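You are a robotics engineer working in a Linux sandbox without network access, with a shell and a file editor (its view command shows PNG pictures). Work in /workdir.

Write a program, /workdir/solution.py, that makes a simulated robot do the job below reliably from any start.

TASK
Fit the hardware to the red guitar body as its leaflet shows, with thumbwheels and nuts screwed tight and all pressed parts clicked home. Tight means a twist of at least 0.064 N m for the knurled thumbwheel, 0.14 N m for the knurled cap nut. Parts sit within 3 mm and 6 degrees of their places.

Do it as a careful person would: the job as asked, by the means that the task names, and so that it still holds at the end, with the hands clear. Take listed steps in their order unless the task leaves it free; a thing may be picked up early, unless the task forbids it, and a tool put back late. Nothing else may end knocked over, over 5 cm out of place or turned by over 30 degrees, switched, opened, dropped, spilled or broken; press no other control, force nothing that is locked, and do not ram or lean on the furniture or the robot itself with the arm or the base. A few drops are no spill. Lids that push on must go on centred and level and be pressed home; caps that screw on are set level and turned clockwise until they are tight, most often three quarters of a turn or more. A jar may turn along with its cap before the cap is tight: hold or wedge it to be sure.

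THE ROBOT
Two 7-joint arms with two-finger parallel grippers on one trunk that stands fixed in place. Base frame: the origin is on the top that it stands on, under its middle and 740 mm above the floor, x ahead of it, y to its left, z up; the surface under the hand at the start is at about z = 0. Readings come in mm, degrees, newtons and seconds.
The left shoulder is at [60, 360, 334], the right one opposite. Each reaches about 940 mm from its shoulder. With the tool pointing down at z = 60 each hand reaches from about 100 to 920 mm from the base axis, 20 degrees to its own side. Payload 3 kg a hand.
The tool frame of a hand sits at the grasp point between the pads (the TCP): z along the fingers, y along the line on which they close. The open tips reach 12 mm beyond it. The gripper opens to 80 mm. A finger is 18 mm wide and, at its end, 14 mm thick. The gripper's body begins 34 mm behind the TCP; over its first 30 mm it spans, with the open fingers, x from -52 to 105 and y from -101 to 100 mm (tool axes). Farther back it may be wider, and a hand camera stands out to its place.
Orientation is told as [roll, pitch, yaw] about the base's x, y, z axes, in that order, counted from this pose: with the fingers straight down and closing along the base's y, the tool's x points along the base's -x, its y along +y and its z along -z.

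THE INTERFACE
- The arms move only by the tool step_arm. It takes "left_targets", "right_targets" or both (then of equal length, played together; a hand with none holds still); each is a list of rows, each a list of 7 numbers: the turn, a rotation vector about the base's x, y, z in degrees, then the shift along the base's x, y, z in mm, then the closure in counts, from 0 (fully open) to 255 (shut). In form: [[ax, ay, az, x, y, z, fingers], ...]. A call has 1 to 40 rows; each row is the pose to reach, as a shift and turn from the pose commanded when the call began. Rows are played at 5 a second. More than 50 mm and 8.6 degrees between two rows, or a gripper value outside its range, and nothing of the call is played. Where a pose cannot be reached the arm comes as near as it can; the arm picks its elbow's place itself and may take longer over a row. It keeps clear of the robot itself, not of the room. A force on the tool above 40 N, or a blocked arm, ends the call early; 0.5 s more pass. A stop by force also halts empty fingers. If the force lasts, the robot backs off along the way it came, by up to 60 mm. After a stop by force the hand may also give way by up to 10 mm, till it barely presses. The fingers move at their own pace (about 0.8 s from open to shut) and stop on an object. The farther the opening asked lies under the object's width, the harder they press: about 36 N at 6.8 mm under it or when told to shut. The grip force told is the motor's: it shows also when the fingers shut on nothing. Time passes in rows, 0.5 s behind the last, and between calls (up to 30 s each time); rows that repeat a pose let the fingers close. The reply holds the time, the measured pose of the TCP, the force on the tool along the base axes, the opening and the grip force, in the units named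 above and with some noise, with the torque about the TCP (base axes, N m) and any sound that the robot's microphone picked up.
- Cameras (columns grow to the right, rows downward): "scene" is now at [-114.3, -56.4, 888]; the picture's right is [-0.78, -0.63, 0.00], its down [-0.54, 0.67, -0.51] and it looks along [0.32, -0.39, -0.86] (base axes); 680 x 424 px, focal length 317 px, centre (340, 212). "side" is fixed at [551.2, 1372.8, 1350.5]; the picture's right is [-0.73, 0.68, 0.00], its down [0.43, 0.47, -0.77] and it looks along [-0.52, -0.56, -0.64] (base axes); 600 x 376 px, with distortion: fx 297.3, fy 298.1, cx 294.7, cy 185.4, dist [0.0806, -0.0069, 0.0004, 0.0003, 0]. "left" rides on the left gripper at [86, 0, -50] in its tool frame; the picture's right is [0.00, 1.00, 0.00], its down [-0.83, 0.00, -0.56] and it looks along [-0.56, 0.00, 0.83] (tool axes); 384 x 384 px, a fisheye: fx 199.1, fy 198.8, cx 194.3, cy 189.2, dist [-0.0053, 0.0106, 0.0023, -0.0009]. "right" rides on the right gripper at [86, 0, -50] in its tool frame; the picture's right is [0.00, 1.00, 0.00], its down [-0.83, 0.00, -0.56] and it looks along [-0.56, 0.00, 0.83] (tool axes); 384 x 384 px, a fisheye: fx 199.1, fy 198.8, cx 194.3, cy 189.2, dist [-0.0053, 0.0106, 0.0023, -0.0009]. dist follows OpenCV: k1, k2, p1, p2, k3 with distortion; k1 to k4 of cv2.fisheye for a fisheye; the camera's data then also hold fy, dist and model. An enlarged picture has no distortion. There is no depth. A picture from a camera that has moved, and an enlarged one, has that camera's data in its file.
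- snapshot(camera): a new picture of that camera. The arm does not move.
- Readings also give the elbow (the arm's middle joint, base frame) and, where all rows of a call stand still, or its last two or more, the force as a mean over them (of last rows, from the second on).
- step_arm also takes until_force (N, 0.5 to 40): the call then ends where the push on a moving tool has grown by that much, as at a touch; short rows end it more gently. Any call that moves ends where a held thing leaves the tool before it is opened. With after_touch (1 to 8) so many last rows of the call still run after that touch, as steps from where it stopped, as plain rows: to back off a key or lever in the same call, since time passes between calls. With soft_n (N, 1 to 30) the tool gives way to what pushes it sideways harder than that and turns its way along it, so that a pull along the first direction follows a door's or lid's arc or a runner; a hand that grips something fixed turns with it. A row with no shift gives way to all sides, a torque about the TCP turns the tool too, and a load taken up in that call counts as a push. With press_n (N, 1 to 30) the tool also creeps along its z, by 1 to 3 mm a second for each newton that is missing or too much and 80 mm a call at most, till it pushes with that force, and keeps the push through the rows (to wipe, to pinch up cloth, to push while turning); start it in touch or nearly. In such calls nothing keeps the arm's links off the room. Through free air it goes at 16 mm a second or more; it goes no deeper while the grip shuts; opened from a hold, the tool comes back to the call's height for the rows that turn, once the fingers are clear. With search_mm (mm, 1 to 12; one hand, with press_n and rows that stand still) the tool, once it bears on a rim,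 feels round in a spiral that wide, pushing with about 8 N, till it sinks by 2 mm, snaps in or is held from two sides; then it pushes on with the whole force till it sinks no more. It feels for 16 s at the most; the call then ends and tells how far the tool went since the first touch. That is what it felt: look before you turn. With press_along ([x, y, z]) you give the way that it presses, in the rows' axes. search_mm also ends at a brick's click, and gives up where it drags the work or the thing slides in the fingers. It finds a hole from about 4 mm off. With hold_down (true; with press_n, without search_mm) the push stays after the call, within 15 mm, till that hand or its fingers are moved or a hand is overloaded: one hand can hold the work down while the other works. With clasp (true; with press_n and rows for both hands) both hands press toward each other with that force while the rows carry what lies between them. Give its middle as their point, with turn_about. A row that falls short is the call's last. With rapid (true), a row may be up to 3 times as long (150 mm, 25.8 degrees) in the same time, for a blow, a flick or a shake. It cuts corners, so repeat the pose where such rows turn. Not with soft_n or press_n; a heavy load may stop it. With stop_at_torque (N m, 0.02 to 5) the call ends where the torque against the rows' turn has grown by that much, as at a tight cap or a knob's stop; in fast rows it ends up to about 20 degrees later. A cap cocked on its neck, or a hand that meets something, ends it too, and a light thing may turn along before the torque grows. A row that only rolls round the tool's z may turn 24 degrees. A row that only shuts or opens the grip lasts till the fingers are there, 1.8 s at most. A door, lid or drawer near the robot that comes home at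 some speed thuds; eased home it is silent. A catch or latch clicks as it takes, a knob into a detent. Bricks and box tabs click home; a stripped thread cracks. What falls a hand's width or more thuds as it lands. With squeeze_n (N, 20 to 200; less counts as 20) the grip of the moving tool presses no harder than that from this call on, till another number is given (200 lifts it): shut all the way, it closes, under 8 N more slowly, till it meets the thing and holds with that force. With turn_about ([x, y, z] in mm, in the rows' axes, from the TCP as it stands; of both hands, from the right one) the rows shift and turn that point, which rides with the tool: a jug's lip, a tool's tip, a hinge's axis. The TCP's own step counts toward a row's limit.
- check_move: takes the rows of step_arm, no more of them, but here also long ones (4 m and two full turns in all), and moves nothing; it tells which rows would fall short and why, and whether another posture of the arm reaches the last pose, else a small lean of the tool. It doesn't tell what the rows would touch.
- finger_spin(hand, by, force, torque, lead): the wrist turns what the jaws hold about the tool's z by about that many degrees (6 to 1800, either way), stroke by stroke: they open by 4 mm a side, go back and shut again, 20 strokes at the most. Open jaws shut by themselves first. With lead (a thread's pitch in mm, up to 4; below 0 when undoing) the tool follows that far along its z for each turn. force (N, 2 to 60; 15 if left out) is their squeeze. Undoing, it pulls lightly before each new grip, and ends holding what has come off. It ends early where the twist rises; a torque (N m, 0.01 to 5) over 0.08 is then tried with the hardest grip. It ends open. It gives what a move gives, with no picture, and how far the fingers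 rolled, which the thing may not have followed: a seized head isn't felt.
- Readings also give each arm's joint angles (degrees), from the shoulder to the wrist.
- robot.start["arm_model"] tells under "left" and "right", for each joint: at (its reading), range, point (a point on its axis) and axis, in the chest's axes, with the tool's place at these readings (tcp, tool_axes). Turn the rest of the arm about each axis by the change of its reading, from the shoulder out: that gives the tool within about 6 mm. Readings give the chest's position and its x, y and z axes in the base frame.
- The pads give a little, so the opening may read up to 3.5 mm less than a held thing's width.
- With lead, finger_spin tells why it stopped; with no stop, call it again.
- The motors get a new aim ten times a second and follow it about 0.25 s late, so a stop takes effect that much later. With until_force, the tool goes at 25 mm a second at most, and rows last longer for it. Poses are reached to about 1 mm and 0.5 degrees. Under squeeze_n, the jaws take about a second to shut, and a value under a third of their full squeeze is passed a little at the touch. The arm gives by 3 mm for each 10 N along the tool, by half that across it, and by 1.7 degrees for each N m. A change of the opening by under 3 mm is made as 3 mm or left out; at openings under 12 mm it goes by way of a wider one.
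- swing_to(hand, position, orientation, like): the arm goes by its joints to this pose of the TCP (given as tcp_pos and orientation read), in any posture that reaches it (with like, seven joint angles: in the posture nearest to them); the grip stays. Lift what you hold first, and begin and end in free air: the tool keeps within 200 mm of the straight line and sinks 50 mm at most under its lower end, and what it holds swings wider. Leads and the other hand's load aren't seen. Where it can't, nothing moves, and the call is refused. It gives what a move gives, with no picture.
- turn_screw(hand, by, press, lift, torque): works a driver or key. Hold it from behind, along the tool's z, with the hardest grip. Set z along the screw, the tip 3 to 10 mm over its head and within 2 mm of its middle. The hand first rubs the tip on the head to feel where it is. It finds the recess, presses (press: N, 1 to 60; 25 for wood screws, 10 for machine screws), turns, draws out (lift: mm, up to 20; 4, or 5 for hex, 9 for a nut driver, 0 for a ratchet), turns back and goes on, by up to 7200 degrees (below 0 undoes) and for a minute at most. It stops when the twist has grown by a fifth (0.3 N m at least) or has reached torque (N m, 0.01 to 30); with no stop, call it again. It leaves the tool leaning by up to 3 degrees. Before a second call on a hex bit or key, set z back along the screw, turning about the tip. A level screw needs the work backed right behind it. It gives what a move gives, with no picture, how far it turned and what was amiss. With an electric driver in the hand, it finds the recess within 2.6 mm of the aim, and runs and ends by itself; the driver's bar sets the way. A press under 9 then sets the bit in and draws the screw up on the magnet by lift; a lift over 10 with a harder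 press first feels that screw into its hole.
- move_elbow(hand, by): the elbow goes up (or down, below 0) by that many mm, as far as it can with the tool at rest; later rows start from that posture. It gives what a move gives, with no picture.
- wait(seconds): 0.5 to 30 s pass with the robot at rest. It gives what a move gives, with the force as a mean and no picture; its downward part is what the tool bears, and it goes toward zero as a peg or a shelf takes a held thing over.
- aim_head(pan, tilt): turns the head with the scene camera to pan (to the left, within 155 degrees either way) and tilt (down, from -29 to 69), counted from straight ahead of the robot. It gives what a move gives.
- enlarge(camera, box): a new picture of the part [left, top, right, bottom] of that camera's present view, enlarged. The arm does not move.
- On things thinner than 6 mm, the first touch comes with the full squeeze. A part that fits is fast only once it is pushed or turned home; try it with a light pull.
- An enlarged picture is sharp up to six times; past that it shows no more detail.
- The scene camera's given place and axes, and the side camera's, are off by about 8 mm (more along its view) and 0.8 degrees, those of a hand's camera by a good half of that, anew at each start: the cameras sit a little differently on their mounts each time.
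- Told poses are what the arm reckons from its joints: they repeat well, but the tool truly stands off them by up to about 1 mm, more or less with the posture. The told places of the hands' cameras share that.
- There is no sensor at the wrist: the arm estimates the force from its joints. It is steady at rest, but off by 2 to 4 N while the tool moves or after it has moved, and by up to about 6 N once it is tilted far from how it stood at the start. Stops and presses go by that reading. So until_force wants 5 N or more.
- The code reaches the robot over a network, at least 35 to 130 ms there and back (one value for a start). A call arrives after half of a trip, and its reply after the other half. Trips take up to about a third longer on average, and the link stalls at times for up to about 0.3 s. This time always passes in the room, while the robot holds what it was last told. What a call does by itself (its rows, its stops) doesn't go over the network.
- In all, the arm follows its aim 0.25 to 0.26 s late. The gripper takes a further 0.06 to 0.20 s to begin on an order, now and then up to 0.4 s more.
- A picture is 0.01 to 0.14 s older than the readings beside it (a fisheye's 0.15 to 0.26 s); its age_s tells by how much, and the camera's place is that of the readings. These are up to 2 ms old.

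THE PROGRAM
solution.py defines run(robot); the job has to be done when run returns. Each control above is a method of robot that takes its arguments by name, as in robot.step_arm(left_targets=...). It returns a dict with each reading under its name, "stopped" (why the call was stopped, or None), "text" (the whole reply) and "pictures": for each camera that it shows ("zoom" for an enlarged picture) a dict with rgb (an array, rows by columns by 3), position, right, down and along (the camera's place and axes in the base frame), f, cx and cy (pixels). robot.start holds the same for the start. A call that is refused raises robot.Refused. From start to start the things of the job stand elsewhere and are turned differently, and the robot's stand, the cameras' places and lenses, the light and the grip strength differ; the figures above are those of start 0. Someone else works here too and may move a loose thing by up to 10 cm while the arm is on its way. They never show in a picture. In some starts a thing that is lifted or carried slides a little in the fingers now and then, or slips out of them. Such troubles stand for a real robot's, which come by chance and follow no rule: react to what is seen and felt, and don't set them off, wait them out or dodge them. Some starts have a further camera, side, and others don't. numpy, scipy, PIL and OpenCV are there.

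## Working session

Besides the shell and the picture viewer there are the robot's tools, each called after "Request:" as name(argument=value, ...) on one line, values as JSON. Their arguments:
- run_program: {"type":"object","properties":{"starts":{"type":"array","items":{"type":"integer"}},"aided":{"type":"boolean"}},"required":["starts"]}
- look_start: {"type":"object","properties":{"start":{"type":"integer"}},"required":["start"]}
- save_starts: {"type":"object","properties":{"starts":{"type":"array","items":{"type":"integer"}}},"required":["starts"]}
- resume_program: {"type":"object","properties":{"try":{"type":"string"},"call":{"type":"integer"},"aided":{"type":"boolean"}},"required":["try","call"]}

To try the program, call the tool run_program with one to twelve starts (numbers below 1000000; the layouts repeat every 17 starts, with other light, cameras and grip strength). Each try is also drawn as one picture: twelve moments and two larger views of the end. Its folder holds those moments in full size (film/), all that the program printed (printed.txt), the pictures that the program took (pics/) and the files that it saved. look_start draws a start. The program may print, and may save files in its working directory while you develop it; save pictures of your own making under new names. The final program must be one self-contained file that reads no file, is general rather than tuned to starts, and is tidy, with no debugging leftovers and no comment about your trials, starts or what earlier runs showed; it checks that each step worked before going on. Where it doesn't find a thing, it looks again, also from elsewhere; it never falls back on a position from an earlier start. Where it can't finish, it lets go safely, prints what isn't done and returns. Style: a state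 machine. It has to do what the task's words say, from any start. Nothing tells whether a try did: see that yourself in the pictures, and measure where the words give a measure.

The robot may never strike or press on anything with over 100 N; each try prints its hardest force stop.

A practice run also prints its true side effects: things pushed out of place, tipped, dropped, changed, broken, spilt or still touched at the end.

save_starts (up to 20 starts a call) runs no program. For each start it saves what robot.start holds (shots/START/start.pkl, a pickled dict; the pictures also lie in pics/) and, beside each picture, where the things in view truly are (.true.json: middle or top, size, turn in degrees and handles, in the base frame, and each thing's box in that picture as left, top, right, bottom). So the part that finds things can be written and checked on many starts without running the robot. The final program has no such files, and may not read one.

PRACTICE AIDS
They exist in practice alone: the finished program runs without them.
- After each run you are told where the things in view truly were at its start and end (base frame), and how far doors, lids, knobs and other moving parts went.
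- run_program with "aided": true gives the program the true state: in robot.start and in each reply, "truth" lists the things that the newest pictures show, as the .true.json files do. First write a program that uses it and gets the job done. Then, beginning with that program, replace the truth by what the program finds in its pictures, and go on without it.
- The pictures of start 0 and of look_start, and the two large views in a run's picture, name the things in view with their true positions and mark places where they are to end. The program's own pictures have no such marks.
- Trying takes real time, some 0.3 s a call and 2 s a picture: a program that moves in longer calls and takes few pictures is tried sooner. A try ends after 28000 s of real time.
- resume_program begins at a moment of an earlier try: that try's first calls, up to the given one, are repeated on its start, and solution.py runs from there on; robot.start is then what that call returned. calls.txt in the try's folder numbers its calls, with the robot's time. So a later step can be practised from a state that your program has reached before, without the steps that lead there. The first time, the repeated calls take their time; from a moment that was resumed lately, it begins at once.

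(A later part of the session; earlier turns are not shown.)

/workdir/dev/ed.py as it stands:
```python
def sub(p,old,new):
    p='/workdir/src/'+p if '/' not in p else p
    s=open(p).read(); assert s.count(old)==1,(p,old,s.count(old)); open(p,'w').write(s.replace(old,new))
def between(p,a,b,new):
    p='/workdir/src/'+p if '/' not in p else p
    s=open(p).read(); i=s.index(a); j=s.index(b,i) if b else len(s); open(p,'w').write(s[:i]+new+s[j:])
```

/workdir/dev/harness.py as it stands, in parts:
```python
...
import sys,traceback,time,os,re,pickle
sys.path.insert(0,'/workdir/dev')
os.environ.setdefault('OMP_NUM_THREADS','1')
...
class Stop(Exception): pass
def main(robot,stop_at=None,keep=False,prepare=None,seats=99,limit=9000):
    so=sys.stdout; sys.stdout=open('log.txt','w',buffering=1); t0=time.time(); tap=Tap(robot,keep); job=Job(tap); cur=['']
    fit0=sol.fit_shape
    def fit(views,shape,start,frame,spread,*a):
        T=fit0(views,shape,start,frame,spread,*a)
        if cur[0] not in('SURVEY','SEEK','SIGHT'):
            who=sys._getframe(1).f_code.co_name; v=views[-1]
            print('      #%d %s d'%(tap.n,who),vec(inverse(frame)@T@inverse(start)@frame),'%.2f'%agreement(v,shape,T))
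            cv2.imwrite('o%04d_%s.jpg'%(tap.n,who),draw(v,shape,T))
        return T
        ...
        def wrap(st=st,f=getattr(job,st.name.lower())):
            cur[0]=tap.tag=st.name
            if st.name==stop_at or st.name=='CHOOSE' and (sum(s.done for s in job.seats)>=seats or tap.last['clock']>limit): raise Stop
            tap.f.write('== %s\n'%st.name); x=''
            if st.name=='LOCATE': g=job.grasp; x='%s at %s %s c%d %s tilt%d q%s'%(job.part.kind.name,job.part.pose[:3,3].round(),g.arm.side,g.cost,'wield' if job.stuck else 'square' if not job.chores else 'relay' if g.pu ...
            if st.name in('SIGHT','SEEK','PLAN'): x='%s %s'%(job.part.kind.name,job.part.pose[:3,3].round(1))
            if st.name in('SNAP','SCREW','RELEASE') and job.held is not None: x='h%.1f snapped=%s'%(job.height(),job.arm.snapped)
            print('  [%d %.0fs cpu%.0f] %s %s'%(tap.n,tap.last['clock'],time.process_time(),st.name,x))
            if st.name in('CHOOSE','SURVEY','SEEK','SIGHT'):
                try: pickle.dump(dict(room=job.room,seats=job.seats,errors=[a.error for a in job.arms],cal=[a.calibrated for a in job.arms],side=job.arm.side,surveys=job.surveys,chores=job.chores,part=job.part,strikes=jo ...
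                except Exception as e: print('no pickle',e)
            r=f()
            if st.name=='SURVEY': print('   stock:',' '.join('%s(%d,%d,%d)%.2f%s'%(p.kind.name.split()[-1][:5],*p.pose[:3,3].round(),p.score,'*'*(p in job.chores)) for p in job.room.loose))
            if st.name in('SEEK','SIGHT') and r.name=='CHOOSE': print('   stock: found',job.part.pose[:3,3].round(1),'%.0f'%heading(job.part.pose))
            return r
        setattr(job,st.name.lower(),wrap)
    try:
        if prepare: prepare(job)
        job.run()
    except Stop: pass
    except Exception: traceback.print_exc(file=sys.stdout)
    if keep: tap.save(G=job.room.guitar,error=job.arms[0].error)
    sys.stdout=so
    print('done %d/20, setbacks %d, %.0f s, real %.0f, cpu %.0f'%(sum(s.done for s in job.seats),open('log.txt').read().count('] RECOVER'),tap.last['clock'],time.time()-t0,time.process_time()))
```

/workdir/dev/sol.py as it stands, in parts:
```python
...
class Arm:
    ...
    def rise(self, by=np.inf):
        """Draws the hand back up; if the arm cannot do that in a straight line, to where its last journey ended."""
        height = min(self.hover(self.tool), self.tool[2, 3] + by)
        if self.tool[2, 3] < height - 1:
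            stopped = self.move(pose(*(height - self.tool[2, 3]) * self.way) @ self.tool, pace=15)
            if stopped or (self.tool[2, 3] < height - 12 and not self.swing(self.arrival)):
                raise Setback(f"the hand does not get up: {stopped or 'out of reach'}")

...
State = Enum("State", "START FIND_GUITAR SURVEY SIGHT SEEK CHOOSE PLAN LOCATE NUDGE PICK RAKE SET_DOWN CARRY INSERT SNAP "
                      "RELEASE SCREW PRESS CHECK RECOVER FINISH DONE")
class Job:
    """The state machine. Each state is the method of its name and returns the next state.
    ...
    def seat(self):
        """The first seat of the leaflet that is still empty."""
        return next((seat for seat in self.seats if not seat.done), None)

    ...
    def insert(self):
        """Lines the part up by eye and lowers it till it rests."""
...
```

```bash
cd /workdir; python3 - <<'E'
import sys; sys.path.insert(0,'/workdir/dev')
from ed import *
sub('/workdir/dev/harness.py',"seats=99,limit=9000):","seats=99,limit=9000,skips=0):")
sub('/workdir/dev/harness.py',"            tap.f.write('== %s\\n'%st.name); x=''","""            if st.name=='FINISH' and job.seat and len(skipped)<skips:
                print('SKIPPING',job.seat.kind.name,[c.kind.name for c in job.chores]); skipped.append(job.seat.kind.name)
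                job.strikes=0; job.inserted=False
                if job.held is not None: job.chores=[job.part]; job.stuck=None; job.seat.done=True; return State.SET_DOWN
                job.seat.done=True; job.chores=[]; job.arm.rise(); return State.CHOOSE
            tap.f.write('== %s\\n'%st.name); x=''""")
sub('/workdir/dev/harness.py',"cur=['']","cur=['']; skipped=[]")
sub('/workdir/dev/harness.py',"    print('done %d/20,","    if skipped: print('skipped',skipped)\n    print('done %d/20,")
E
cat > solution.py <<'E'
import sys; sys.path.insert(0,'/workdir/dev')
from harness import *
Job.PATIENCE=22
def run(robot): main(robot,limit=3800,skips=2)
E
rm -rf src_v4; cp -r src src_v4; df -h /workdir | tail -1; du -sh runs
```

```text
/dev/vda        252G  3.8G   78G   5% /
2.2G	runs
```

Request:
run_program(starts=[204,205,206,207,208,209,210,211,215,216,217,220])

```text
start 204: the program ran to its end; ended at 3767 s after 2402 calls; force stops 0; side effects: none; picture: runs/037_start204/film.png
truly, at the start (base frame, mm): gold pickup middle [143.0, -46.0, 10.0], turned 72.0 degrees; black pickup middle [213.0, -177.0, 10.0], turned 136.0 degrees; preamp battery middle [189.0, -374.0, 9.0], turned 98.0 degrees; guitar bridge middle [194.0, -528.0, 8.0], turned 47.0 degrees; gold tailpiece middle [151.0, -675.0, 7.0], turned 139.0 degrees; cream pickup ring middle [408.0, -82.0, 18.0], turned -81.0 degrees; cream pickup ring middle [421.0, -164.0, 18.0], turned -81.0 degrees; white pickguard middle [509.0, -106.0, 16.0], turned -81.0 degrees; four-pot control panel middle [287.0, -892.0, 15.0], turned 169.0 degrees; black control knob middle [226.0, -633.0, 9.0], turned -38.0 degrees; black control knob middle [291.0, -691.0, 9.0], turned 130.0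 degrees; black control knob middle [517.0, -830.0, 9.0], turned -83.0 degrees; toggle switch middle [410.0, -766.0, 19.0], turned -3.0 degrees; gold output jack middle [233.0, -723.0, 13.0], turned 173.0 degrees; knurled thumbwheel middle [295.0, -751.0, 4.0], turned 135.0 degrees; knurled cap nut middle [422.0, -278.0, 8.0], turned -79.0 degrees
truly, at the end (base frame, mm): gold pickup middle [381.0, -409.0, 48.0], turned 90.0 degrees; black pickup middle [380.0, -497.0, 48.0], turned 91.0 degrees; preamp battery middle [302.0, -418.0, 43.0], turned -90.0 degrees; guitar bridge middle [380.0, -541.0, 68.0], turned -90.0 degrees; gold tailpiece middle [380.0, -587.0, 57.0], turned 90.0 degrees; cream pickup ring middle [388.0, -412.0, 62.0], turned 84.0 degrees; cream pickup ring middle [380.0, -497.0, 54.0], turned 90.0 degrees; white pickguard middle [301.0, -417.0, 57.0], turned -90.0 degrees; four-pot control panel middle [288.0, -563.0, 52.0], turned -90.0 degrees; black control knob middle [288.0, -506.0, 64.0], turned 146.0 degrees; black control knob middle [288.0, -544.0, 64.0], turned 90.0 degrees; black control knob middle [288.0, -620.0, 64.0], turned 114.0 degrees; black control knob middle [288.0, -582.0, 64.0], turned -160.0 degrees; toggle switch middle [468.0, -350.0, 54.0], turned 15.0 degrees; orange switch cap middle [468.0, -350.0, 70.0], turned -41.0 degrees; knurled cap nut middle [339.0, -587.0, 70.0], turned 161.0 degrees
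skipped ['pickup ring', 'output jack']
done 20/20, setbacks 24, 3767 s, real 4945, cpu 230

start 205: the program ran to its end; ended at 2782 s after 1733 calls; force stops 2, the hardest at 40 N; side effects: none; picture: runs/037_start205/film.png
truly, at the start (base frame, mm): gold pickup middle [273.0, -34.0, 10.0], turned 69.0 degrees; black pickup middle [673.0, -174.0, 10.0], turned -65.0 degrees; preamp battery middle [281.0, -281.0, 9.0], turned 80.0 degrees; guitar bridge middle [184.0, -698.0, 8.0], turned 25.0 degrees; gold tailpiece middle [159.0, -587.0, 7.0], turned -161.0 degrees; cream pickup ring middle [396.0, -162.0, 18.0], turned -90.0 degrees; cream pickup ring middle [396.0, -246.0, 18.0], turned -90.0 degrees; white pickguard middle [492.0, -202.0, 16.0], turned -90.0 degrees; four-pot control panel middle [205.0, -794.0, 15.0], turned -179.0 degrees; black control knob middle [588.0, -792.0, 9.0], turned 40.0 degrees; black control knob middle [586.0, -746.0, 9.0], turned -173.0 degrees; black control knob middle [295.0, -696.0, 9.0], turned 13.0 degrees; black control knob middle [457.0, -881.0, 9.0], turned -78.0 degrees; toggle switch middle [384.0, -730.0, 26.0], turned 162.0 degrees; orange switch cap middle [473.0, -816.0, 31.0], turned -97.0 degrees; knurled thumbwheel middle [390.0, -723.0, 4.0], turned -103.0 degrees
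truly, at the end (base frame, mm): gold pickup middle [381.0, -408.0, 48.0], turned 90.0 degrees; black pickup middle [380.0, -498.0, 48.0], turned -90.0 degrees; preamp battery middle [302.0, -419.0, 43.0], turned -90.0 degrees; guitar bridge middle [380.0, -541.0, 68.0], turned 90.0 degrees; gold tailpiece middle [380.0, -587.0, 57.0], turned 90.0 degrees; cream pickup ring middle [380.0, -409.0, 54.0], turned 90.0 degrees; cream pickup ring middle [380.0, -497.0, 54.0], turned -90.0 degrees; white pickguard middle [301.0, -417.0, 57.0], turned -90.0 degrees; four-pot control panel middle [288.0, -563.0, 52.0], turned 90.0 degrees; black control knob middle [288.0, -544.0, 64.0], turned 159.0 degrees; black control knob middle [288.0, -582.0, 64.0], turned -159.0 degrees; black control knob middle [288.0, -620.0, 64.0], turned -2.0 degrees; black control knob middle [288.0, -506.0, 64.0], turned 102.0 degrees; toggle switch middle [468.0, -350.0, 54.0], turned 140.0 degrees; orange switch cap middle [468.0, -350.0, 70.0], turned 145.0 degrees; gold output jack middle [338.0, -640.0, 48.0], turned 177.0 degrees
done 20/20, setbacks 7, 2782 s, real 3600, cpu 95

start 206: the program ran to its end; ended at 3815 s after 2207 calls; force stops 1, the hardest at 40 N; side effects: none; picture: runs/037_start206/film.png
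truly, at the start (base frame, mm): gold pickup middle [203.0, 67.0, 10.0], turned 9.0 degrees; black pickup middle [144.0, -94.0, 10.0], turned 173.0 degrees; preamp battery middle [132.0, 50.0, 9.0], turned -137.0 degrees; guitar bridge middle [116.0, -474.0, 8.0], turned 150.0 degrees; gold tailpiece middle [304.0, -390.0, 7.0], turned 97.0 degrees; cream pickup ring middle [386.0, 212.0, 18.0], turned -88.0 degrees; cream pickup ring middle [389.0, 128.0, 18.0], turned -88.0 degrees; white pickguard middle [484.0, 176.0, 16.0], turned -88.0 degrees; four-pot control panel middle [321.0, -540.0, 15.0], turned -178.0 degrees; black control knob middle [222.0, -303.0, 9.0], turned 152.0 degrees; black control knob middle [565.0, -516.0, 9.0], turned -4.0 degrees; black control knob middle [505.0, -306.0, 9.0], turned 44.0 degrees; black control knob middle [556.0, -463.0, 9.0], turned 38.0 degrees; toggle switch middle [115.0, -248.0, 19.0], turned -108.0 degrees; orange switch cap middle [492.0, -489.0, 31.0], turned -77.0 degrees; gold output jack middle [256.0, -444.0, 13.0], turned -15.0 degrees
truly, at the end (base frame, mm): gold pickup middle [203.0, 67.0, 10.0], turned 9.0 degrees; black pickup middle [144.0, -94.0, 10.0], turned 173.0 degrees; preamp battery middle [132.0, 50.0, 9.0], turned -137.0 degrees; guitar bridge middle [115.0, -474.0, 8.0], turned 150.0 degrees; gold tailpiece middle [223.0, -457.0, 10.0], turned -41.0 degrees; cream pickup ring middle [386.0, 212.0, 18.0], turned -88.0 degrees; cream pickup ring middle [389.0, 128.0, 18.0], turned -88.0 degrees; white pickguard middle [484.0, 176.0, 16.0], turned -88.0 degrees; four-pot control panel middle [321.0, -540.0, 15.0], turned -178.0 degrees; black control knob middle [151.0, -6.0, 9.0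], turned 92.0 degrees; black control knob middle [565.0, -516.0, 9.0], turned -4.0 degrees; black control knob middle [629.0, -505.0, 9.0], turned -76.0 degrees; black control knob middle [556.0, -463.0, 9.0], turned 38.0 degrees; toggle switch middle [209.0, -26.0, 19.0], turned 101.0 degrees; orange switch cap middle [469.0, -504.0, 31.0], turned -63.0 degrees; gold output jack middle [259.0, -394.0, 14.0], turned 11.0 degrees
skipped ['tailpiece', 'bridge']
done 5/20, setbacks 25, 3815 s, real 5478, cpu 813

start 207: the program ran to its end; ended at 3813 s after 2365 calls; force stops 3, the hardest at 40 N; side effects: none; picture: runs/037_start207/film.png
truly, at the start (base frame, mm): gold pickup middle [246.0, 20.0, 10.0], turned -166.0 degrees; black pickup middle [201.0, -203.0, 10.0], turned -35.0 degrees; preamp battery middle [184.0, -397.0, 9.0], turned -84.0 degrees; guitar bridge middle [266.0, -704.0, 8.0], turned -83.0 degrees; gold tailpiece middle [156.0, -602.0, 7.0], turned -12.0 degrees; cream pickup ring middle [363.0, 16.0, 18.0], turned -77.0 degrees; cream pickup ring middle [382.0, -66.0, 18.0], turned -77.0 degrees; white pickguard middle [466.0, -2.0, 16.0], turned -77.0 degrees; four-pot control panel middle [320.0, -760.0, 15.0], turned 0.0 degrees; black control knob middle [549.0, -700.0, 9.0], turned -26.0 degrees; black control knob middle [626.0, -763.0, 9.0], turned -6.0 degrees; black control knob middle [592.0, -664.0, 9.0], turned 174.0 degrees; black control knob middle [343.0, -806.0, 9.0], turned 12.0 degrees; toggle switch middle [532.0, -632.0, 19.0], turned 19.0 degrees; orange switch cap middle [471.0, -774.0, 31.0], turned -84.0 degrees; gold output jack middle [361.0, -605.0, 13.0], turned 59.0 degrees
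truly, at the end (base frame, mm): gold pickup middle [380.0, -308.0, 48.0], turned 90.0 degrees; black pickup middle [380.0, -398.0, 48.0], turned 90.0 degrees; preamp battery middle [302.0, -318.0, 43.0], turned -90.0 degrees; guitar bridge middle [380.0, -441.0, 68.0], turned -90.0 degrees; gold tailpiece middle [380.0, -486.0, 57.0], turned 90.0 degrees; cream pickup ring middle [380.0, -309.0, 54.0], turned -90.0 degrees; cream pickup ring middle [380.0, -397.0, 54.0], turned 90.0 degrees; white pickguard middle [301.0, -317.0, 57.0], turned -90.0 degrees; four-pot control panel middle [288.0, -463.0, 52.0], turned -90.0 degrees; black control knob middle [288.0, -520.0, 64.0], turned -148.0 degrees; black control knob middle [626.0, -763.0, 9.0], turned -6.0 degrees; black control knob middle [592.0, -664.0, 9.0], turned 174.0 degrees; black control knob middle [353.0, -722.0, 9.0], turned 111.0 degrees; toggle switch middle [468.0, -250.0, 54.0], turned 11.0 degrees; orange switch cap middle [468.0, -250.0, 70.0], turned -79.0 degrees; gold output jack middle [338.0, -540.0, 48.0], turned -15.0 degrees
skipped ['cap nut']
done 17/20, setbacks 16, 3813 s, real 4812, cpu 235

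start 208: the program ran to its end; ended at 3592 s after 2284 calls; force stops 5, the hardest at 44 N; side effects: none; picture: runs/037_start208/film.png
truly, at the start (base frame, mm): gold pickup middle [45.0, -220.0, 10.0], turned -35.0 degrees; black pickup middle [147.0, -233.0, 10.0], turned -7.0 degrees; preamp battery middle [312.0, 6.0, 9.0], turned 164.0 degrees; guitar bridge middle [367.0, -692.0, 8.0], turned 179.0 degrees; gold tailpiece middle [216.0, -760.0, 7.0], turned -99.0 degrees; cream pickup ring middle [343.0, -102.0, 18.0], turned -75.0 degrees; cream pickup ring middle [366.0, -183.0, 18.0], turned -75.0 degrees; white pickguard middle [446.0, -115.0, 16.0], turned -75.0 degrees; four-pot control panel middle [192.0, -823.0, 15.0], turned 180.0 degrees; black control knob middle [454.0, -406.0, 9.0], turned 51.0 degrees; black control knob middle [363.0, -829.0, 9.0], turned -87.0 degrees; black control knob middle [492.0, -721.0, 9.0], turned -35.0 degrees; black control knob middle [323.0, -707.0, 9.0], turned -7.0 degrees; toggle switch middle [108.0, -518.0, 19.0], turned 127.0 degrees; gold output jack middle [224.0, -663.0, 13.0], turned -100.0 degrees; knurled thumbwheel middle [65.0, -589.0, 4.0], turned -127.0 degrees
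truly, at the end (base frame, mm): gold pickup middle [331.0, -359.0, 48.0], turned 90.0 degrees; black pickup middle [330.0, -447.0, 48.0], turned -90.0 degrees; preamp battery middle [253.0, -369.0, 43.0], turned -89.0 degrees; guitar bridge middle [330.0, -491.0, 68.0], turned 90.0 degrees; gold tailpiece middle [330.0, -537.0, 57.0], turned -90.0 degrees; cream pickup ring middle [330.0, -359.0, 54.0], turned 90.0 degrees; cream pickup ring middle [330.0, -447.0, 54.0], turned -90.0 degrees; white pickguard middle [251.0, -367.0, 58.0], turned -91.0 degrees; four-pot control panel middle [239.0, -513.0, 53.0], turned -90.0 degrees; black control knob middle [239.0, -570.0, 65.0], turned 84.0 degrees; black control knob middle [239.0, -456.0, 65.0], turned -86.0 degrees; black control knob middle [239.0, -532.0, 65.0], turned 160.0 degrees; black control knob middle [239.0, -494.0, 65.0], turned 172.0 degrees; toggle switch middle [418.0, -300.0, 54.0], turned 50.0 degrees; orange switch cap middle [418.0, -300.0, 70.0], turned 22.0 degrees; gold output jack middle [288.0, -590.0, 48.0], turned -104.0 degrees
skipped ['pickguard']
done 20/20, setbacks 6, 3592 s, real 4782, cpu 231

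start 209: the program ran to its end; ended at 3077 s after 1851 calls; force stops 1, the hardest at 40 N; side effects: none; picture: runs/037_start209/film.png
truly, at the start (base frame, mm): gold pickup middle [153.0, 92.0, 10.0], turned -156.0 degrees; black pickup middle [403.0, 199.0, 10.0], turned -14.0 degrees; preamp battery middle [177.0, -64.0, 9.0], turned 112.0 degrees; guitar bridge middle [213.0, -434.0, 8.0], turned 180.0 degrees; gold tailpiece middle [186.0, -603.0, 7.0], turned 102.0 degrees; cream pickup ring middle [345.0, 48.0, 18.0], turned -99.0 degrees; cream pickup ring middle [332.0, -35.0, 18.0], turned -99.0 degrees; white pickguard middle [434.0, -7.0, 16.0], turned -99.0 degrees; four-pot control panel middle [298.0, -666.0, 15.0], turned 5.0 degrees; black control knob middle [505.0, -578.0, 9.0], turned 64.0 degrees; black control knob middle [255.0, -477.0, 9.0], turned -66.0 degrees; black control knob middle [346.0, -564.0, 9.0], turned -165.0 degrees; black control knob middle [313.0, -519.0, 9.0], turned -145.0 degrees; toggle switch middle [599.0, -600.0, 19.0], turned -151.0 degrees; orange switch cap middle [449.0, -626.0, 31.0], turned -89.0 degrees; gold output jack middle [537.0, -682.0, 13.0], turned -108.0 degrees
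truly, at the end (base frame, mm): gold pickup middle [380.0, -209.0, 48.0], turned 90.0 degrees; black pickup middle [380.0, -297.0, 48.0], turned -90.0 degrees; preamp battery middle [302.0, -219.0, 43.0], turned -90.0 degrees; guitar bridge middle [380.0, -341.0, 68.0], turned -90.0 degrees; gold tailpiece middle [380.0, -387.0, 57.0], turned -91.0 degrees; cream pickup ring middle [380.0, -209.0, 54.0], turned 90.0 degrees; cream pickup ring middle [380.0, -297.0, 54.0], turned -90.0 degrees; white pickguard middle [301.0, -217.0, 57.0], turned -89.0 degrees; four-pot control panel middle [288.0, -363.0, 52.0], turned -90.0 degrees; black control knob middle [288.0, -420.0, 64.0], turned -146.0 degrees; black control knob middle [288.0, -344.0, 64.0], turned 99.0 degrees; black control knob middle [288.0, -382.0, 64.0], turned 16.0 degrees; black control knob middle [288.0, -306.0, 64.0], turned -27.0 degrees; toggle switch middle [468.0, -150.0, 54.0], turned -150.0 degrees; orange switch cap middle [468.0, -150.0, 70.0], turned -27.0 degrees; gold output jack middle [338.0, -440.0, 48.0], turned 103.0 degrees
done 20/20, setbacks 2, 3077 s, real 4077, cpu 147

start 210: the program ran to its end; ended at 3832 s after 2497 calls; force stops 0; side effects: none; picture: runs/037_start210/film.png
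truly, at the start (base frame, mm): gold pickup middle [160.0, -240.0, 10.0], turned 12.0 degrees; black pickup middle [106.0, -115.0, 10.0], turned -39.0 degrees; preamp battery middle [180.0, 88.0, 9.0], turned -23.0 degrees; guitar bridge middle [237.0, -523.0, 8.0], turned 146.0 degrees; gold tailpiece middle [670.0, -636.0, 7.0], turned -20.0 degrees; cream pickup ring middle [435.0, 95.0, 18.0], turned -80.0 degrees; cream pickup ring middle [449.0, 12.0, 18.0], turned -80.0 degrees; white pickguard middle [536.0, 72.0, 16.0], turned -80.0 degrees; four-pot control panel middle [80.0, -591.0, 15.0], turned 171.0 degrees; black control knob middle [511.0, -666.0, 9.0], turned 134.0 degrees; black control knob middle [442.0, -501.0, 9.0], turned -86.0 degrees; black control knob middle [656.0, -528.0, 9.0], turned 133.0 degrees; black control knob middle [403.0, -581.0, 9.0], turned -104.0 degrees; toggle switch middle [315.0, -593.0, 19.0], turned 61.0 degrees; orange switch cap middle [457.0, -655.0, 31.0], turned -90.0 degrees; gold output jack middle [306.0, -682.0, 13.0], turned 164.0 degrees
truly, at the end (base frame, mm): gold pickup middle [380.0, -208.0, 48.0], turned -90.0 degrees; black pickup middle [380.0, -297.0, 48.0], turned 90.0 degrees; preamp battery middle [302.0, -219.0, 43.0], turned -89.0 degrees; guitar bridge middle [380.0, -341.0, 68.0], turned -90.0 degrees; gold tailpiece middle [380.0, -388.0, 57.0], turned 90.0 degrees; cream pickup ring middle [380.0, -209.0, 54.0], turned 90.0 degrees; cream pickup ring middle [380.0, -297.0, 54.0], turned 90.0 degrees; white pickguard middle [301.0, -217.0, 57.0], turned -90.0 degrees; four-pot control panel middle [288.0, -363.0, 52.0], turned -90.0 degrees; black control knob middle [511.0, -666.0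, 9.0], turned 134.0 degrees; black control knob middle [288.0, -382.0, 64.0], turned 110.0 degrees; black control knob middle [288.0, -420.0, 64.0], turned 45.0 degrees; toggle switch middle [468.0, -150.0, 54.0], turned 69.0 degrees; orange switch cap middle [468.0, -150.0, 70.0], turned 96.0 degrees; gold output jack middle [338.0, -440.0, 48.0], turned 25.0 degrees; knurled thumbwheel middle [417.0, -341.0, 57.0], turned -133.0 degrees
skipped ['cap nut']
done 18/20, setbacks 3, 3832 s, real 5485, cpu 538

start 211: the program ran to its end; ended at 3809 s after 2377 calls; force stops 3, the hardest at 40 N; side effects: none; picture: runs/037_start211/film.png
truly, at the start (base frame, mm): gold pickup middle [192.0, 50.0, 10.0], turned -114.0 degrees; black pickup middle [166.0, -208.0, 10.0], turned -50.0 degrees; preamp battery middle [306.0, -136.0, 9.0], turned 23.0 degrees; guitar bridge middle [197.0, -422.0, 8.0], turned -22.0 degrees; gold tailpiece middle [126.0, -620.0, 7.0], turned -163.0 degrees; cream pickup ring middle [446.0, 28.0, 18.0], turned -110.0 degrees; cream pickup ring middle [417.0, -51.0, 18.0], turned -110.0 degrees; white pickguard middle [523.0, -42.0, 16.0], turned -110.0 degrees; four-pot control panel middle [315.0, -748.0, 15.0], turned 3.0 degrees; black control knob middle [327.0, -582.0, 9.0], turned -94.0 degrees; black control knob middle [463.0, -575.0, 9.0], turned 75.0 degrees; black control knob middle [575.0, -690.0, 9.0], turned -67.0 degrees; toggle switch middle [678.0, -762.0, 19.0], turned 127.0 degrees; gold output jack middle [367.0, -644.0, 13.0], turned -80.0 degrees; knurled thumbwheel middle [184.0, -776.0, 4.0], turned -46.0 degrees; knurled cap nut middle [635.0, 2.0, 8.0], turned 4.0 degrees
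truly, at the end (base frame, mm): gold pickup middle [381.0, -309.0, 48.0], turned -90.0 degrees; black pickup middle [380.0, -397.0, 48.0], turned -90.0 degrees; preamp battery middle [383.0, -628.0, 9.0], turned -161.0 degrees; guitar bridge middle [380.0, -441.0, 68.0], turned 90.0 degrees; gold tailpiece middle [380.0, -486.0, 57.0], turned 90.0 degrees; cream pickup ring middle [380.0, -309.0, 54.0], turned 90.0 degrees; cream pickup ring middle [380.0, -397.0, 54.0], turned 90.0 degrees; white pickguard middle [301.0, -317.0, 57.0], turned -90.0 degrees; four-pot control panel middle [288.0, -463.0, 52.0], turned -90.0 degrees; black control knob middle [575.0, -690.0, 9.0], turned -67.0 degrees; toggle switch middle [468.0, -250.0, 54.0], turned 76.0 degrees; orange switch cap middle [468.0, -250.0, 70.0], turned -7.0 degrees; knurled thumbwheel middle [417.0, -441.0, 57.0], turned 63.0 degrees; knurled cap nut middle [421.0, -487.0, 70.0], turned 13.0 degrees; knurled cap nut middle [339.0, -487.0, 70.0], turned 175.0 degrees; guitar body leaflet middle [643.0, -375.0, 183.0], turned -90.0 degrees
skipped ['battery', 'output jack']
done 16/20, setbacks 20, 3809 s, real 4887, cpu 208

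start 215: the program ran to its end; ended at 3623 s after 2342 calls; force stops 1, the hardest at 40 N; side effects: none; picture: runs/037_start215/film.png
truly, at the start (base frame, mm): gold pickup middle [417.0, 357.0, 10.0], turned 179.0 degrees; black pickup middle [159.0, 250.0, 10.0], turned -73.0 degrees; preamp battery middle [217.0, -4.0, 9.0], turned -106.0 degrees; guitar bridge middle [187.0, -94.0, 8.0], turned -89.0 degrees; gold tailpiece middle [100.0, -187.0, 7.0], turned 46.0 degrees; cream pickup ring middle [334.0, 241.0, 18.0], turned -92.0 degrees; cream pickup ring middle [331.0, 157.0, 18.0], turned -92.0 degrees; white pickguard middle [428.0, 198.0, 16.0], turned -92.0 degrees; four-pot control panel middle [312.0, -403.0, 15.0], turned 171.0 degrees; black control knob middle [526.0, -262.0, 9.0], turned 43.0 degrees; black control knob middle [514.0, -52.0, 9.0], turned -101.0 degrees; black control knob middle [230.0, -483.0, 9.0], turned -132.0 degrees; black control knob middle [410.0, -313.0, 9.0], turned -47.0 degrees; toggle switch middle [320.0, -328.0, 19.0], turned 20.0 degrees; orange switch cap middle [483.0, -467.0, 31.0], turned -83.0 degrees; gold output jack middle [568.0, -399.0, 13.0], turned 58.0 degrees
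truly, at the end (base frame, mm): gold pickup middle [381.0, -8.0, 48.0], turned 90.0 degrees; black pickup middle [380.0, -97.0, 48.0], turned 90.0 degrees; preamp battery middle [302.0, -19.0, 43.0], turned -90.0 degrees; guitar bridge middle [380.0, -141.0, 68.0], turned -90.0 degrees; gold tailpiece middle [380.0, -186.0, 57.0], turned -90.0 degrees; cream pickup ring middle [380.0, -9.0, 54.0], turned -90.0 degrees; cream pickup ring middle [380.0, -97.0, 54.0], turned 90.0 degrees; white pickguard middle [301.0, -17.0, 57.0], turned -90.0 degrees; four-pot control panel middle [288.0, -163.0, 52.0], turned 90.0 degrees; black control knob middle [288.0, -144.0, 64.0], turned -60.0 degrees; black control knob middle [288.0, -106.0, 64.0], turned 146.0 degrees; black control knob middle [288.0, -220.0, 64.0], turned -95.0 degrees; black control knob middle [288.0, -182.0, 64.0], turned -47.0 degrees; toggle switch middle [468.0, 50.0, 54.0], turned -145.0 degrees; orange switch cap middle [468.0, 50.0, 70.0], turned 63.0 degrees; gold output jack middle [555.0, -393.0, 12.0], turned 67.0 degrees
skipped ['output jack']
done 20/20, setbacks 8, 3623 s, real 4790, cpu 204

start 216: the program ran to its end; ended at 2839 s after 1749 calls; force stops 0; side effects: none; picture: runs/037_start216/film.png
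truly, at the start (base frame, mm): gold pickup middle [177.0, 110.0, 10.0], turned 75.0 degrees; black pickup middle [174.0, -62.0, 10.0], turned 64.0 degrees; preamp battery middle [66.0, 230.0, 9.0], turned -46.0 degrees; guitar bridge middle [146.0, -237.0, 8.0], turned -53.0 degrees; gold tailpiece middle [566.0, -405.0, 7.0], turned -77.0 degrees; cream pickup ring middle [362.0, 333.0, 18.0], turned -105.0 degrees; cream pickup ring middle [340.0, 252.0, 18.0], turned -105.0 degrees; white pickguard middle [444.0, 269.0, 16.0], turned -105.0 degrees; four-pot control panel middle [337.0, -489.0, 15.0], turned 0.0 degrees; black control knob middle [517.0, 62.0, 9.0], turned -172.0 degrees; black control knob middle [328.0, -282.0, 9.0], turned 144.0 degrees; black control knob middle [582.0, -324.0, 9.0], turned -53.0 degrees; black control knob middle [547.0, -472.0, 9.0], turned 43.0 degrees; toggle switch middle [207.0, -337.0, 19.0], turned 114.0 degrees; orange switch cap middle [422.0, -422.0, 31.0], turned -93.0 degrees; gold output jack middle [493.0, -317.0, 13.0], turned -120.0 degrees
truly, at the end (base frame, mm): gold pickup middle [381.0, -8.0, 48.0], turned -90.0 degrees; black pickup middle [380.0, -97.0, 48.0], turned -90.0 degrees; guitar bridge middle [380.0, -141.0, 68.0], turned 90.0 degrees; gold tailpiece middle [381.0, -187.0, 57.0], turned -90.0 degrees; cream pickup ring middle [380.0, -9.0, 54.0], turned -90.0 degrees; cream pickup ring middle [380.0, -97.0, 54.0], turned 90.0 degrees; white pickguard middle [301.0, -17.0, 57.0], turned -90.0 degrees; four-pot control panel middle [288.0, -163.0, 52.0], turned 90.0 degrees; black control knob middle [288.0, -106.0, 64.0], turned 75.0 degrees; black control knob middle [288.0, -182.0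, 64.0], turned 56.0 degrees; black control knob middle [288.0, -220.0, 64.0], turned 172.0 degrees; black control knob middle [288.0, -144.0, 64.0], turned 42.0 degrees; toggle switch middle [468.0, 50.0, 54.0], turned -119.0 degrees; orange switch cap middle [468.0, 50.0, 70.0], turned -86.0 degrees; gold output jack middle [338.0, -240.0, 48.0], turned -157.0 degrees; knurled thumbwheel middle [417.0, -141.0, 57.0], turned -55.0 degrees
done 20/20, setbacks 0, 2839 s, real 3726, cpu 90

start 217: the program ran to its end; ended at 3587 s after 2189 calls; force stops 0; side effects: none; picture: runs/037_start217/film.png
truly, at the start (base frame, mm): gold pickup middle [266.0, -86.0, 10.0], turned 67.0 degrees; black pickup middle [226.0, -176.0, 10.0], turned -2.0 degrees; preamp battery middle [344.0, -276.0, 9.0], turned -51.0 degrees; guitar bridge middle [142.0, -544.0, 8.0], turned -34.0 degrees; gold tailpiece middle [197.0, -780.0, 7.0], turned -101.0 degrees; cream pickup ring middle [466.0, -86.0, 18.0], turned -83.0 degrees; cream pickup ring middle [477.0, -169.0, 18.0], turned -83.0 degrees; white pickguard middle [566.0, -114.0, 16.0], turned -83.0 degrees; four-pot control panel middle [215.0, -874.0, 15.0], turned 176.0 degrees; black control knob middle [301.0, -708.0, 9.0], turned -147.0 degrees; black control knob middle [562.0, -825.0, 9.0], turned -117.0 degrees; black control knob middle [410.0, -751.0, 9.0], turned -109.0 degrees; toggle switch middle [361.0, -723.0, 19.0], turned 101.0 degrees; gold output jack middle [623.0, -781.0, 13.0], turned 134.0 degrees; knurled thumbwheel middle [76.0, -685.0, 4.0], turned 123.0 degrees; knurled cap nut middle [433.0, -289.0, 8.0], turned -135.0 degrees
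truly, at the end (base frame, mm): gold pickup middle [381.0, -409.0, 48.0], turned -90.0 degrees; black pickup middle [380.0, -497.0, 48.0], turned -90.0 degrees; preamp battery middle [471.0, -27.0, 13.0], turned -172.0 degrees; guitar bridge middle [245.0, -714.0, 8.0], turned -43.0 degrees; gold tailpiece middle [380.0, -586.0, 57.0], turned -90.0 degrees; cream pickup ring middle [308.0, -140.0, 4.0], turned -5.0 degrees; cream pickup ring middle [309.0, -138.0, 11.0], turned -180.0 degrees; white pickguard middle [301.0, -417.0, 57.0], turned -90.0 degrees; four-pot control panel middle [215.0, -874.0, 15.0], turned 175.0 degrees; black control knob middle [301.0, -708.0, 9.0], turned -147.0 degrees; black control knob middle [311.0, -797.0, 9.0], turned -150.0 degrees; black control knob middle [562.0, -825.0, 9.0], turned -117.0 degrees; black control knob middle [410.0, -751.0, 9.0], turned -109.0 degrees; toggle switch middle [361.0, -723.0, 19.0], turned 101.0 degrees; knurled cap nut middle [339.0, -587.0, 70.0], turned 138.0 degrees; knurled thumbwheel middle [417.0, -541.0, 57.0], turned 108.0 degrees
skipped ['bridge', 'battery']
done 10/20, setbacks 27, 3587 s, real 4688, cpu 370

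start 220: the program ran to its end; ended at 4118 s after 2390 calls; force stops 0; side effects: none; picture: runs/037_start220/film.png
truly, at the start (base frame, mm): gold pickup middle [126.0, -90.0, 10.0], turned -89.0 degrees; black pickup middle [209.0, -410.0, 10.0], turned 169.0 degrees; preamp battery middle [231.0, -263.0, 9.0], turned 40.0 degrees; guitar bridge middle [126.0, -589.0, 8.0], turned -69.0 degrees; gold tailpiece middle [156.0, -778.0, 7.0], turned 51.0 degrees; cream pickup ring middle [385.0, -108.0, 18.0], turned -90.0 degrees; cream pickup ring middle [385.0, -192.0, 18.0], turned -90.0 degrees; white pickguard middle [481.0, -148.0, 16.0], turned -90.0 degrees; four-pot control panel middle [320.0, -860.0, 15.0], turned 0.0 degrees; black control knob middle [355.0, -740.0, 9.0], turned -60.0 degrees; toggle switch middle [221.0, -693.0, 19.0], turned -133.0 degrees; gold output jack middle [262.0, -808.0, 13.0], turned -151.0 degrees; knurled thumbwheel middle [316.0, -915.0, 4.0], turned 164.0 degrees; knurled cap nut middle [552.0, -109.0, 8.0], turned 179.0 degrees; knurled thumbwheel middle [286.0, -738.0, 4.0], turned -25.0 degrees; knurled cap nut middle [582.0, -185.0, 8.0], turned 131.0 degrees
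truly, at the end (base frame, mm): gold pickup middle [126.0, -90.0, 10.0], turned -89.0 degrees; black pickup middle [191.0, -757.0, 10.0], turned -90.0 degrees; preamp battery middle [631.0, -117.0, 9.0], turned -150.0 degrees; guitar bridge middle [380.0, -541.0, 68.0], turned 90.0 degrees; gold tailpiece middle [111.0, -837.0, 7.0], turned 89.0 degrees; cream pickup ring middle [385.0, -108.0, 18.0], turned -90.0 degrees; cream pickup ring middle [385.0, -192.0, 18.0], turned -90.0 degrees; white pickguard middle [481.0, -148.0, 16.0], turned -90.0 degrees; four-pot control panel middle [320.0, -860.0, 15.0], turned 0.0 degrees; black control knob middle [565.0, -814.0, 9.0], turned -150.0 degrees; black control knob middle [562.0, -749.0, 9.0], turned -51.0 degrees; black control knob middle [355.0, -740.0, 9.0], turned -60.0 degrees; toggle switch middle [221.0, -693.0, 19.0], turned -133.0 degrees; orange switch cap middle [508.0, -782.0, 31.0], turned -87.0 degrees; gold output jack middle [262.0, -808.0, 13.0], turned -151.0 degrees; knurled thumbwheel middle [343.0, -541.0, 57.0], turned 43.0 degrees
skipped ['tailpiece']
done 6/20, setbacks 22, 4118 s, real 5620, cpu 589
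```

```bash
cd /workdir; cat > dev/sl.sh <<'E'
#!/bin/bash
# short log: one line per seat; smooth seats are squeezed
python3 - "$@" <<'P'
import sys,re
def out(line):
    if '<<' in line or 'SEEK' in line or 'NUDGE' in line or '@' in re.sub(r'(SIGHT|SET_DOWN|PRESS)@\d+','',line): print(line[:900])
    elif ' OK' in line: print('  ok',line.split()[0],re.sub(r' \[.*','',line.split(' ',1)[1])[-14:],line[line.index(' OK')+3:],end=';')
    else: print('  rel',re.sub(r'(SIGHT|SET_DOWN)@\d+ ?','',line),end=';')
for d in sys.argv[1:]:
    print('\n=====',d); line=''
    for l in open('/workdir/runs/%s/log.txt'%d):
        l=l.rstrip()
        m=re.match(r'  \[(\d+) (\d+)s cpu\d+\] (\w+) ?(.*)',l)
        if m:
            n,t,s,x=m.groups()
            if s=='CHOOSE': 
                if ' ' in line and not re.search(r'SIGHT@\d+$',line): out(line); line=''
                line=line or '%s/%ss'%(n,t)
            elif s=='LOCATE': line+=' '+re.sub(r' +',' ',re.sub(r' q\[.*','',x).replace(' at ',' ').replace('. ',' ').replace('.]',']')).replace('[ ','[')
            elif s=='STROKE': line+=' @%s'%n+re.sub(r' +',' ',x.replace('. ',' ').replace('.]',']')).replace('[ ','[')
            elif s in('SNAP','SCREW','RELEASE'): line+=' %s:%s'%(s[:3],x.replace(' snapped=False','').replace(' snapped=True','!'))
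            elif s in('SIGHT','SEEK','SURVEY','RECOVER','SET_DOWN','NUDGE','PRESS','FINISH'): line+=' %s@%s'%(s,n)
        elif l.startswith('      #') or l.startswith('   stock'): pass
        elif l.startswith('Step'): line+=' OK'+l[l.index('fitted')+6:] if 'fitted' in l else l
        else: line+=' <<%s>>'%re.sub(r'; the commanded.*|stopped (in row \d+ )?\(\w+ hand\): ','',l)[:160]
    print(line)
P
E
dev/sl.sh 037_start204 037_start205 | cut -c1-1500
```

```text
===== 037_start204
 SURVEY@31
  rel 112/142s thumbwheel [592 -740 0] right c66 relay tilt1 ;148/208s SIGHT@148 bridge [194 -527 0] right c271 relay tilt4 SET_DOWN@176 <<SET_DOWN (bridge): something lies where it was to go>> RECOVER@185 SET_DOWN@186 <<SET_DOWN (bridge): something lies where it was to go>> RECOVER@193 SET_DOWN@194 <<SET_DOWN (bridge): something lies where it was to go>> RECOVER@200 SET_DOWN@201
  rel 211/299s cap nut [422 -278 0] right c53 relay tilt2 ;245/344s SIGHT@245 battery [189 -374 0] left c295 relay tilt10 <<PICK (battery): the fingers shut to 0.0 mm>> RECOVER@288 SEEK@291
304/430s SIGHT@304 tailpiece [151 -675 0] right c180 wield tilt52 @337[174 -393][25 30] c306 tilt36 @358[191 -363][16 29] c403 tilt27 <<RAKE (tailpiece): the swing was stopped: the held thing left the tool>> RECOVER@373 SEEK@375
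  rel 382/551s tailpiece [404 -430 50] right c68 relay tilt0 ;414/590s battery [207 -337 0] left c203 relay tilt7 <<LOCATE (battery): the left arm cannot swing there>> RECOVER@422 SURVEY@424
  rel 508/722s battery [205 -337 0] left c246 relay tilt10 ;  ok 543/796s tailpiece  (-0.1 mm, 0.94).;  ok 594/854s thumbwheel  (+0.2 mm, 0.78).;  ok 708/1119s thumbwheel  (+0.2 mm, 0.81).;  ok 821/1380s bridge  (+0.2 mm, 0.81).;  ok 859/1421s cap nut  (-0.0 mm, 0.72).;  ok 1049/1972s cap nut  (+0.1 mm, 0.85).;  ok 1188/2322s battery  (-0.1 mm, 0.97).;  ok 1232/2371s black pickup  (-1.4 mm, 0.91).;  ok 1279/2424s gold pickup  (-0.6 mm, 1.02).;  ok 1322/2472s pickguard  (+0.4 mm, 1.16).;  ok 1367/2522s pickup ring  (+0.5 mm, 1.18).;1429/2594s pickup ring [408 -82 14] right c38 square tilt0 <<CARRY (pickup ring): the swing was stopped: the held thing left the tool>> RECOVER@1451 SEEK@1453
1460/2631s SIGHT@1460 pickup ring [430 -235 0] right c376 push[-78 -12 0] tilt7 NUDGE@1472 SIGHT@1484 pickup ring [355 -249 0] right c77 relay tilt5 SET_DOWN@1509
1518/2715s pickup ring [270 -97 0] right c24 square tilt0 <<CARRY (pickup ring): the swing was stopped: the held thing left the tool>> RECOVER@1536 SEEK@1538 SURVEY@1555
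1634/2862s <<The pickup ring has not been found.>> SURVEY@1634
1717/2972s <<The pickup ring has not been found.>> SURVEY@1717
1799/3086s <<The pickup ring has not been found.>> <<SKIPPING pickup ring []>>
  ok 1799/3086s toggle switch  (+0.3 mm, 0.71).;1843/3148s output jack [233 -723 0] right c41 square tilt0 <<PICK (output jack): the hand does not get up: the held thing left the tool>> RECOVER@1863 SEEK@1866
1873/3178s output jack [210 -684 0] right c37 square tilt0 <<LOCATE (output jack): it is not where it was>> RECOVER@1878 SEEK@1879
1886/3194s output jack [209 -682 0] right c40 square tilt0 <<INSERT (output jack): it has shifted in the fingers>> RECOVER@1914 SET_DOWN@1915 <<SET_DOWN (output jack): it has turned by 25 degrees in the fingers>> RECOVER@1918 <<CARRY (output jack): it cannot be fitted as it lies in the fingers>> RECOVER@1918 SET_DOWN@1918
1927/3242s output jack [190 -757 0] right c39 square tilt0 <<LOCATE (output jack): it is not where it was>> RECOVER@1933 SEEK@1934
1941/3257s output jack [185 -756 0] right c40 square tilt0 <<INSERT (output jack): it has shifted in the fingers>> RECOVER@1966 <<INSERT (output jack): it has shifted in the fingers>> RECOVER@1974 <<INSERT (output jack): it has shifted in the fingers>> RECOVER@1980 SET_DOWN@1981
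1990/3309s output jack [170 -777 0] right c32 square tilt0 <<LOCATE (output jack): it is not where it was>> RECOVER@1995 SEEK@1996
2003/3321s output jack [168 -776 0] right c42 square tilt0 <<INSERT (output jack): it has shifted in the fingers>> RECOVER@2024 <<INSERT (output jack): it has shifted in the fingers>> RECOVER@2032 SET_DOWN@2033
2042/3364s output jack [170 -777 0] right c39 square tilt0 <<LOCATE (output jack): it is not where it was>> RECOVER@2047 SEEK@2048
2055/3381s output jack [169 -778 0] right c43 square tilt0 <<INSERT (output jack): it sticks 10.4 mm above its seat>> RECOVER@2086 <<INSERT (output jack): it has shifted in the fingers>> RECOVER@2092 SET_DOWN@2093 <<SET_DOWN (output jack): it has turned by 13 degrees in the fingers>> RECOVER@2096 <<CARRY (output jack): it cannot be fitted as it lies in the fingers>> <<SKIPPING output jack ['output jack']>> SET_DOWN@2096
  ok 2105/3443s control panel  (-0.2 mm, 0.78).;  ok 2149/3492s switch cap  (-0.2 mm, 0.61).;  ok 2193/3541s knob  (+0.2 mm, 0.90).;  ok 2232/3583s knob  (+0.1 mm, 0.84).;  ok 2278/3632s knob  (+0.0 mm, 0.83).;  ok 2333/3698s knob  (-0.0 mm, 0.79).;2387/3759s FINISH@2387 <<All the hardware is fitted.>>

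===== 037_start205
 SURVEY@30
  rel 110/144s tailpiece [158 -586 0] right c148 relay tilt1 ;  rel 147/210s battery [281 -281 0] right c134 relay tilt24 ;  rel 183/257s toggle switch [384 -729 7] right c34 relay tilt0 ;  rel 215/299s output jack [663 -735 0] right c197 relay tilt0 ;255/356s tailpiece [110 -717 0] right c62 square tilt0 <<CARRY (tailpiece): the right arm cannot swing there>> RECOVER@284 <<CARRY (tailpiece): the right arm cannot swing there>> RECOVER@290 <<CARRY (tailpiece): the right arm cannot swing there>> RECOVER@296 SET_DOWN@296
305/430s tailpiece [110 -697 0] right c45 square tilt0 <<CARRY (tailpiece): the right arm cannot swing there>> RECOVER@328 <<CARRY (tailpiece): the right arm cannot swing there>> RECOVER@334 <<CARRY (tailpiece): the right arm cannot swing there>> RECOVER@340 SET_DOWN@340
  ok 349/492s tailpiece  (-0.4 mm, 0.92).;  ok 390/538s thumbwheel  (+0.0 mm, 0.87).;504/804s <<The thumbwheel has not been found.>> SURVEY@504
  ok 583/907s thumbwheel  (+0.1 mm, 0.80).;  ok 701/1194s bridge  (-0.0 mm, 0.87).;  ok 745/1241s cap nut  (-0.0 mm, 0.69).;  ok 891/1601s cap nut  (-0.0 mm, 0.72).;  ok 1034/1960s battery  (-0.2 mm, 1.09).;  ok 1081/2012s black pickup  (-1.8 mm, 0.89).;  ok 1129/2068s gold pickup  (-1.9 mm, 1.06).;  ok 1169/2112s pickguard  (+0.2 mm, 1.17).;  ok 1210/2162s pickup ring  (+0.2 mm, 1.18).;  ok 1270/2231s pickup ring  (+0.4 mm, 1.18).;  ok 1323/2296s toggle switch  (+0.2 mm, 0.55).;  ok 1368/2349s output jack  (+0.0 mm, 0.69).;  ok 1416/2412s control panel  (-0.3 mm, 0.74).;  ok 1463/2469s switch cap  (+0.4 mm, 0.57).;  ok 1512/2525s knob  (+0.1 mm, 0.93).;1561/2582s knob [458 -881 0] right c46 square tilt0 <<LOCATE (knob): it is not where it was>> RECOVER@1567 SEEK@1568
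  ok 1576/2601s knob  (+0.2 mm, 0.91).;  ok 1623/2654s knob  (-0.0 mm, 0.83).;  ok 1674/2713s knob  (+0.1 mm, 0.89).;1724/2775s FINISH@1724 <<All the hardware is fitted.>>
```

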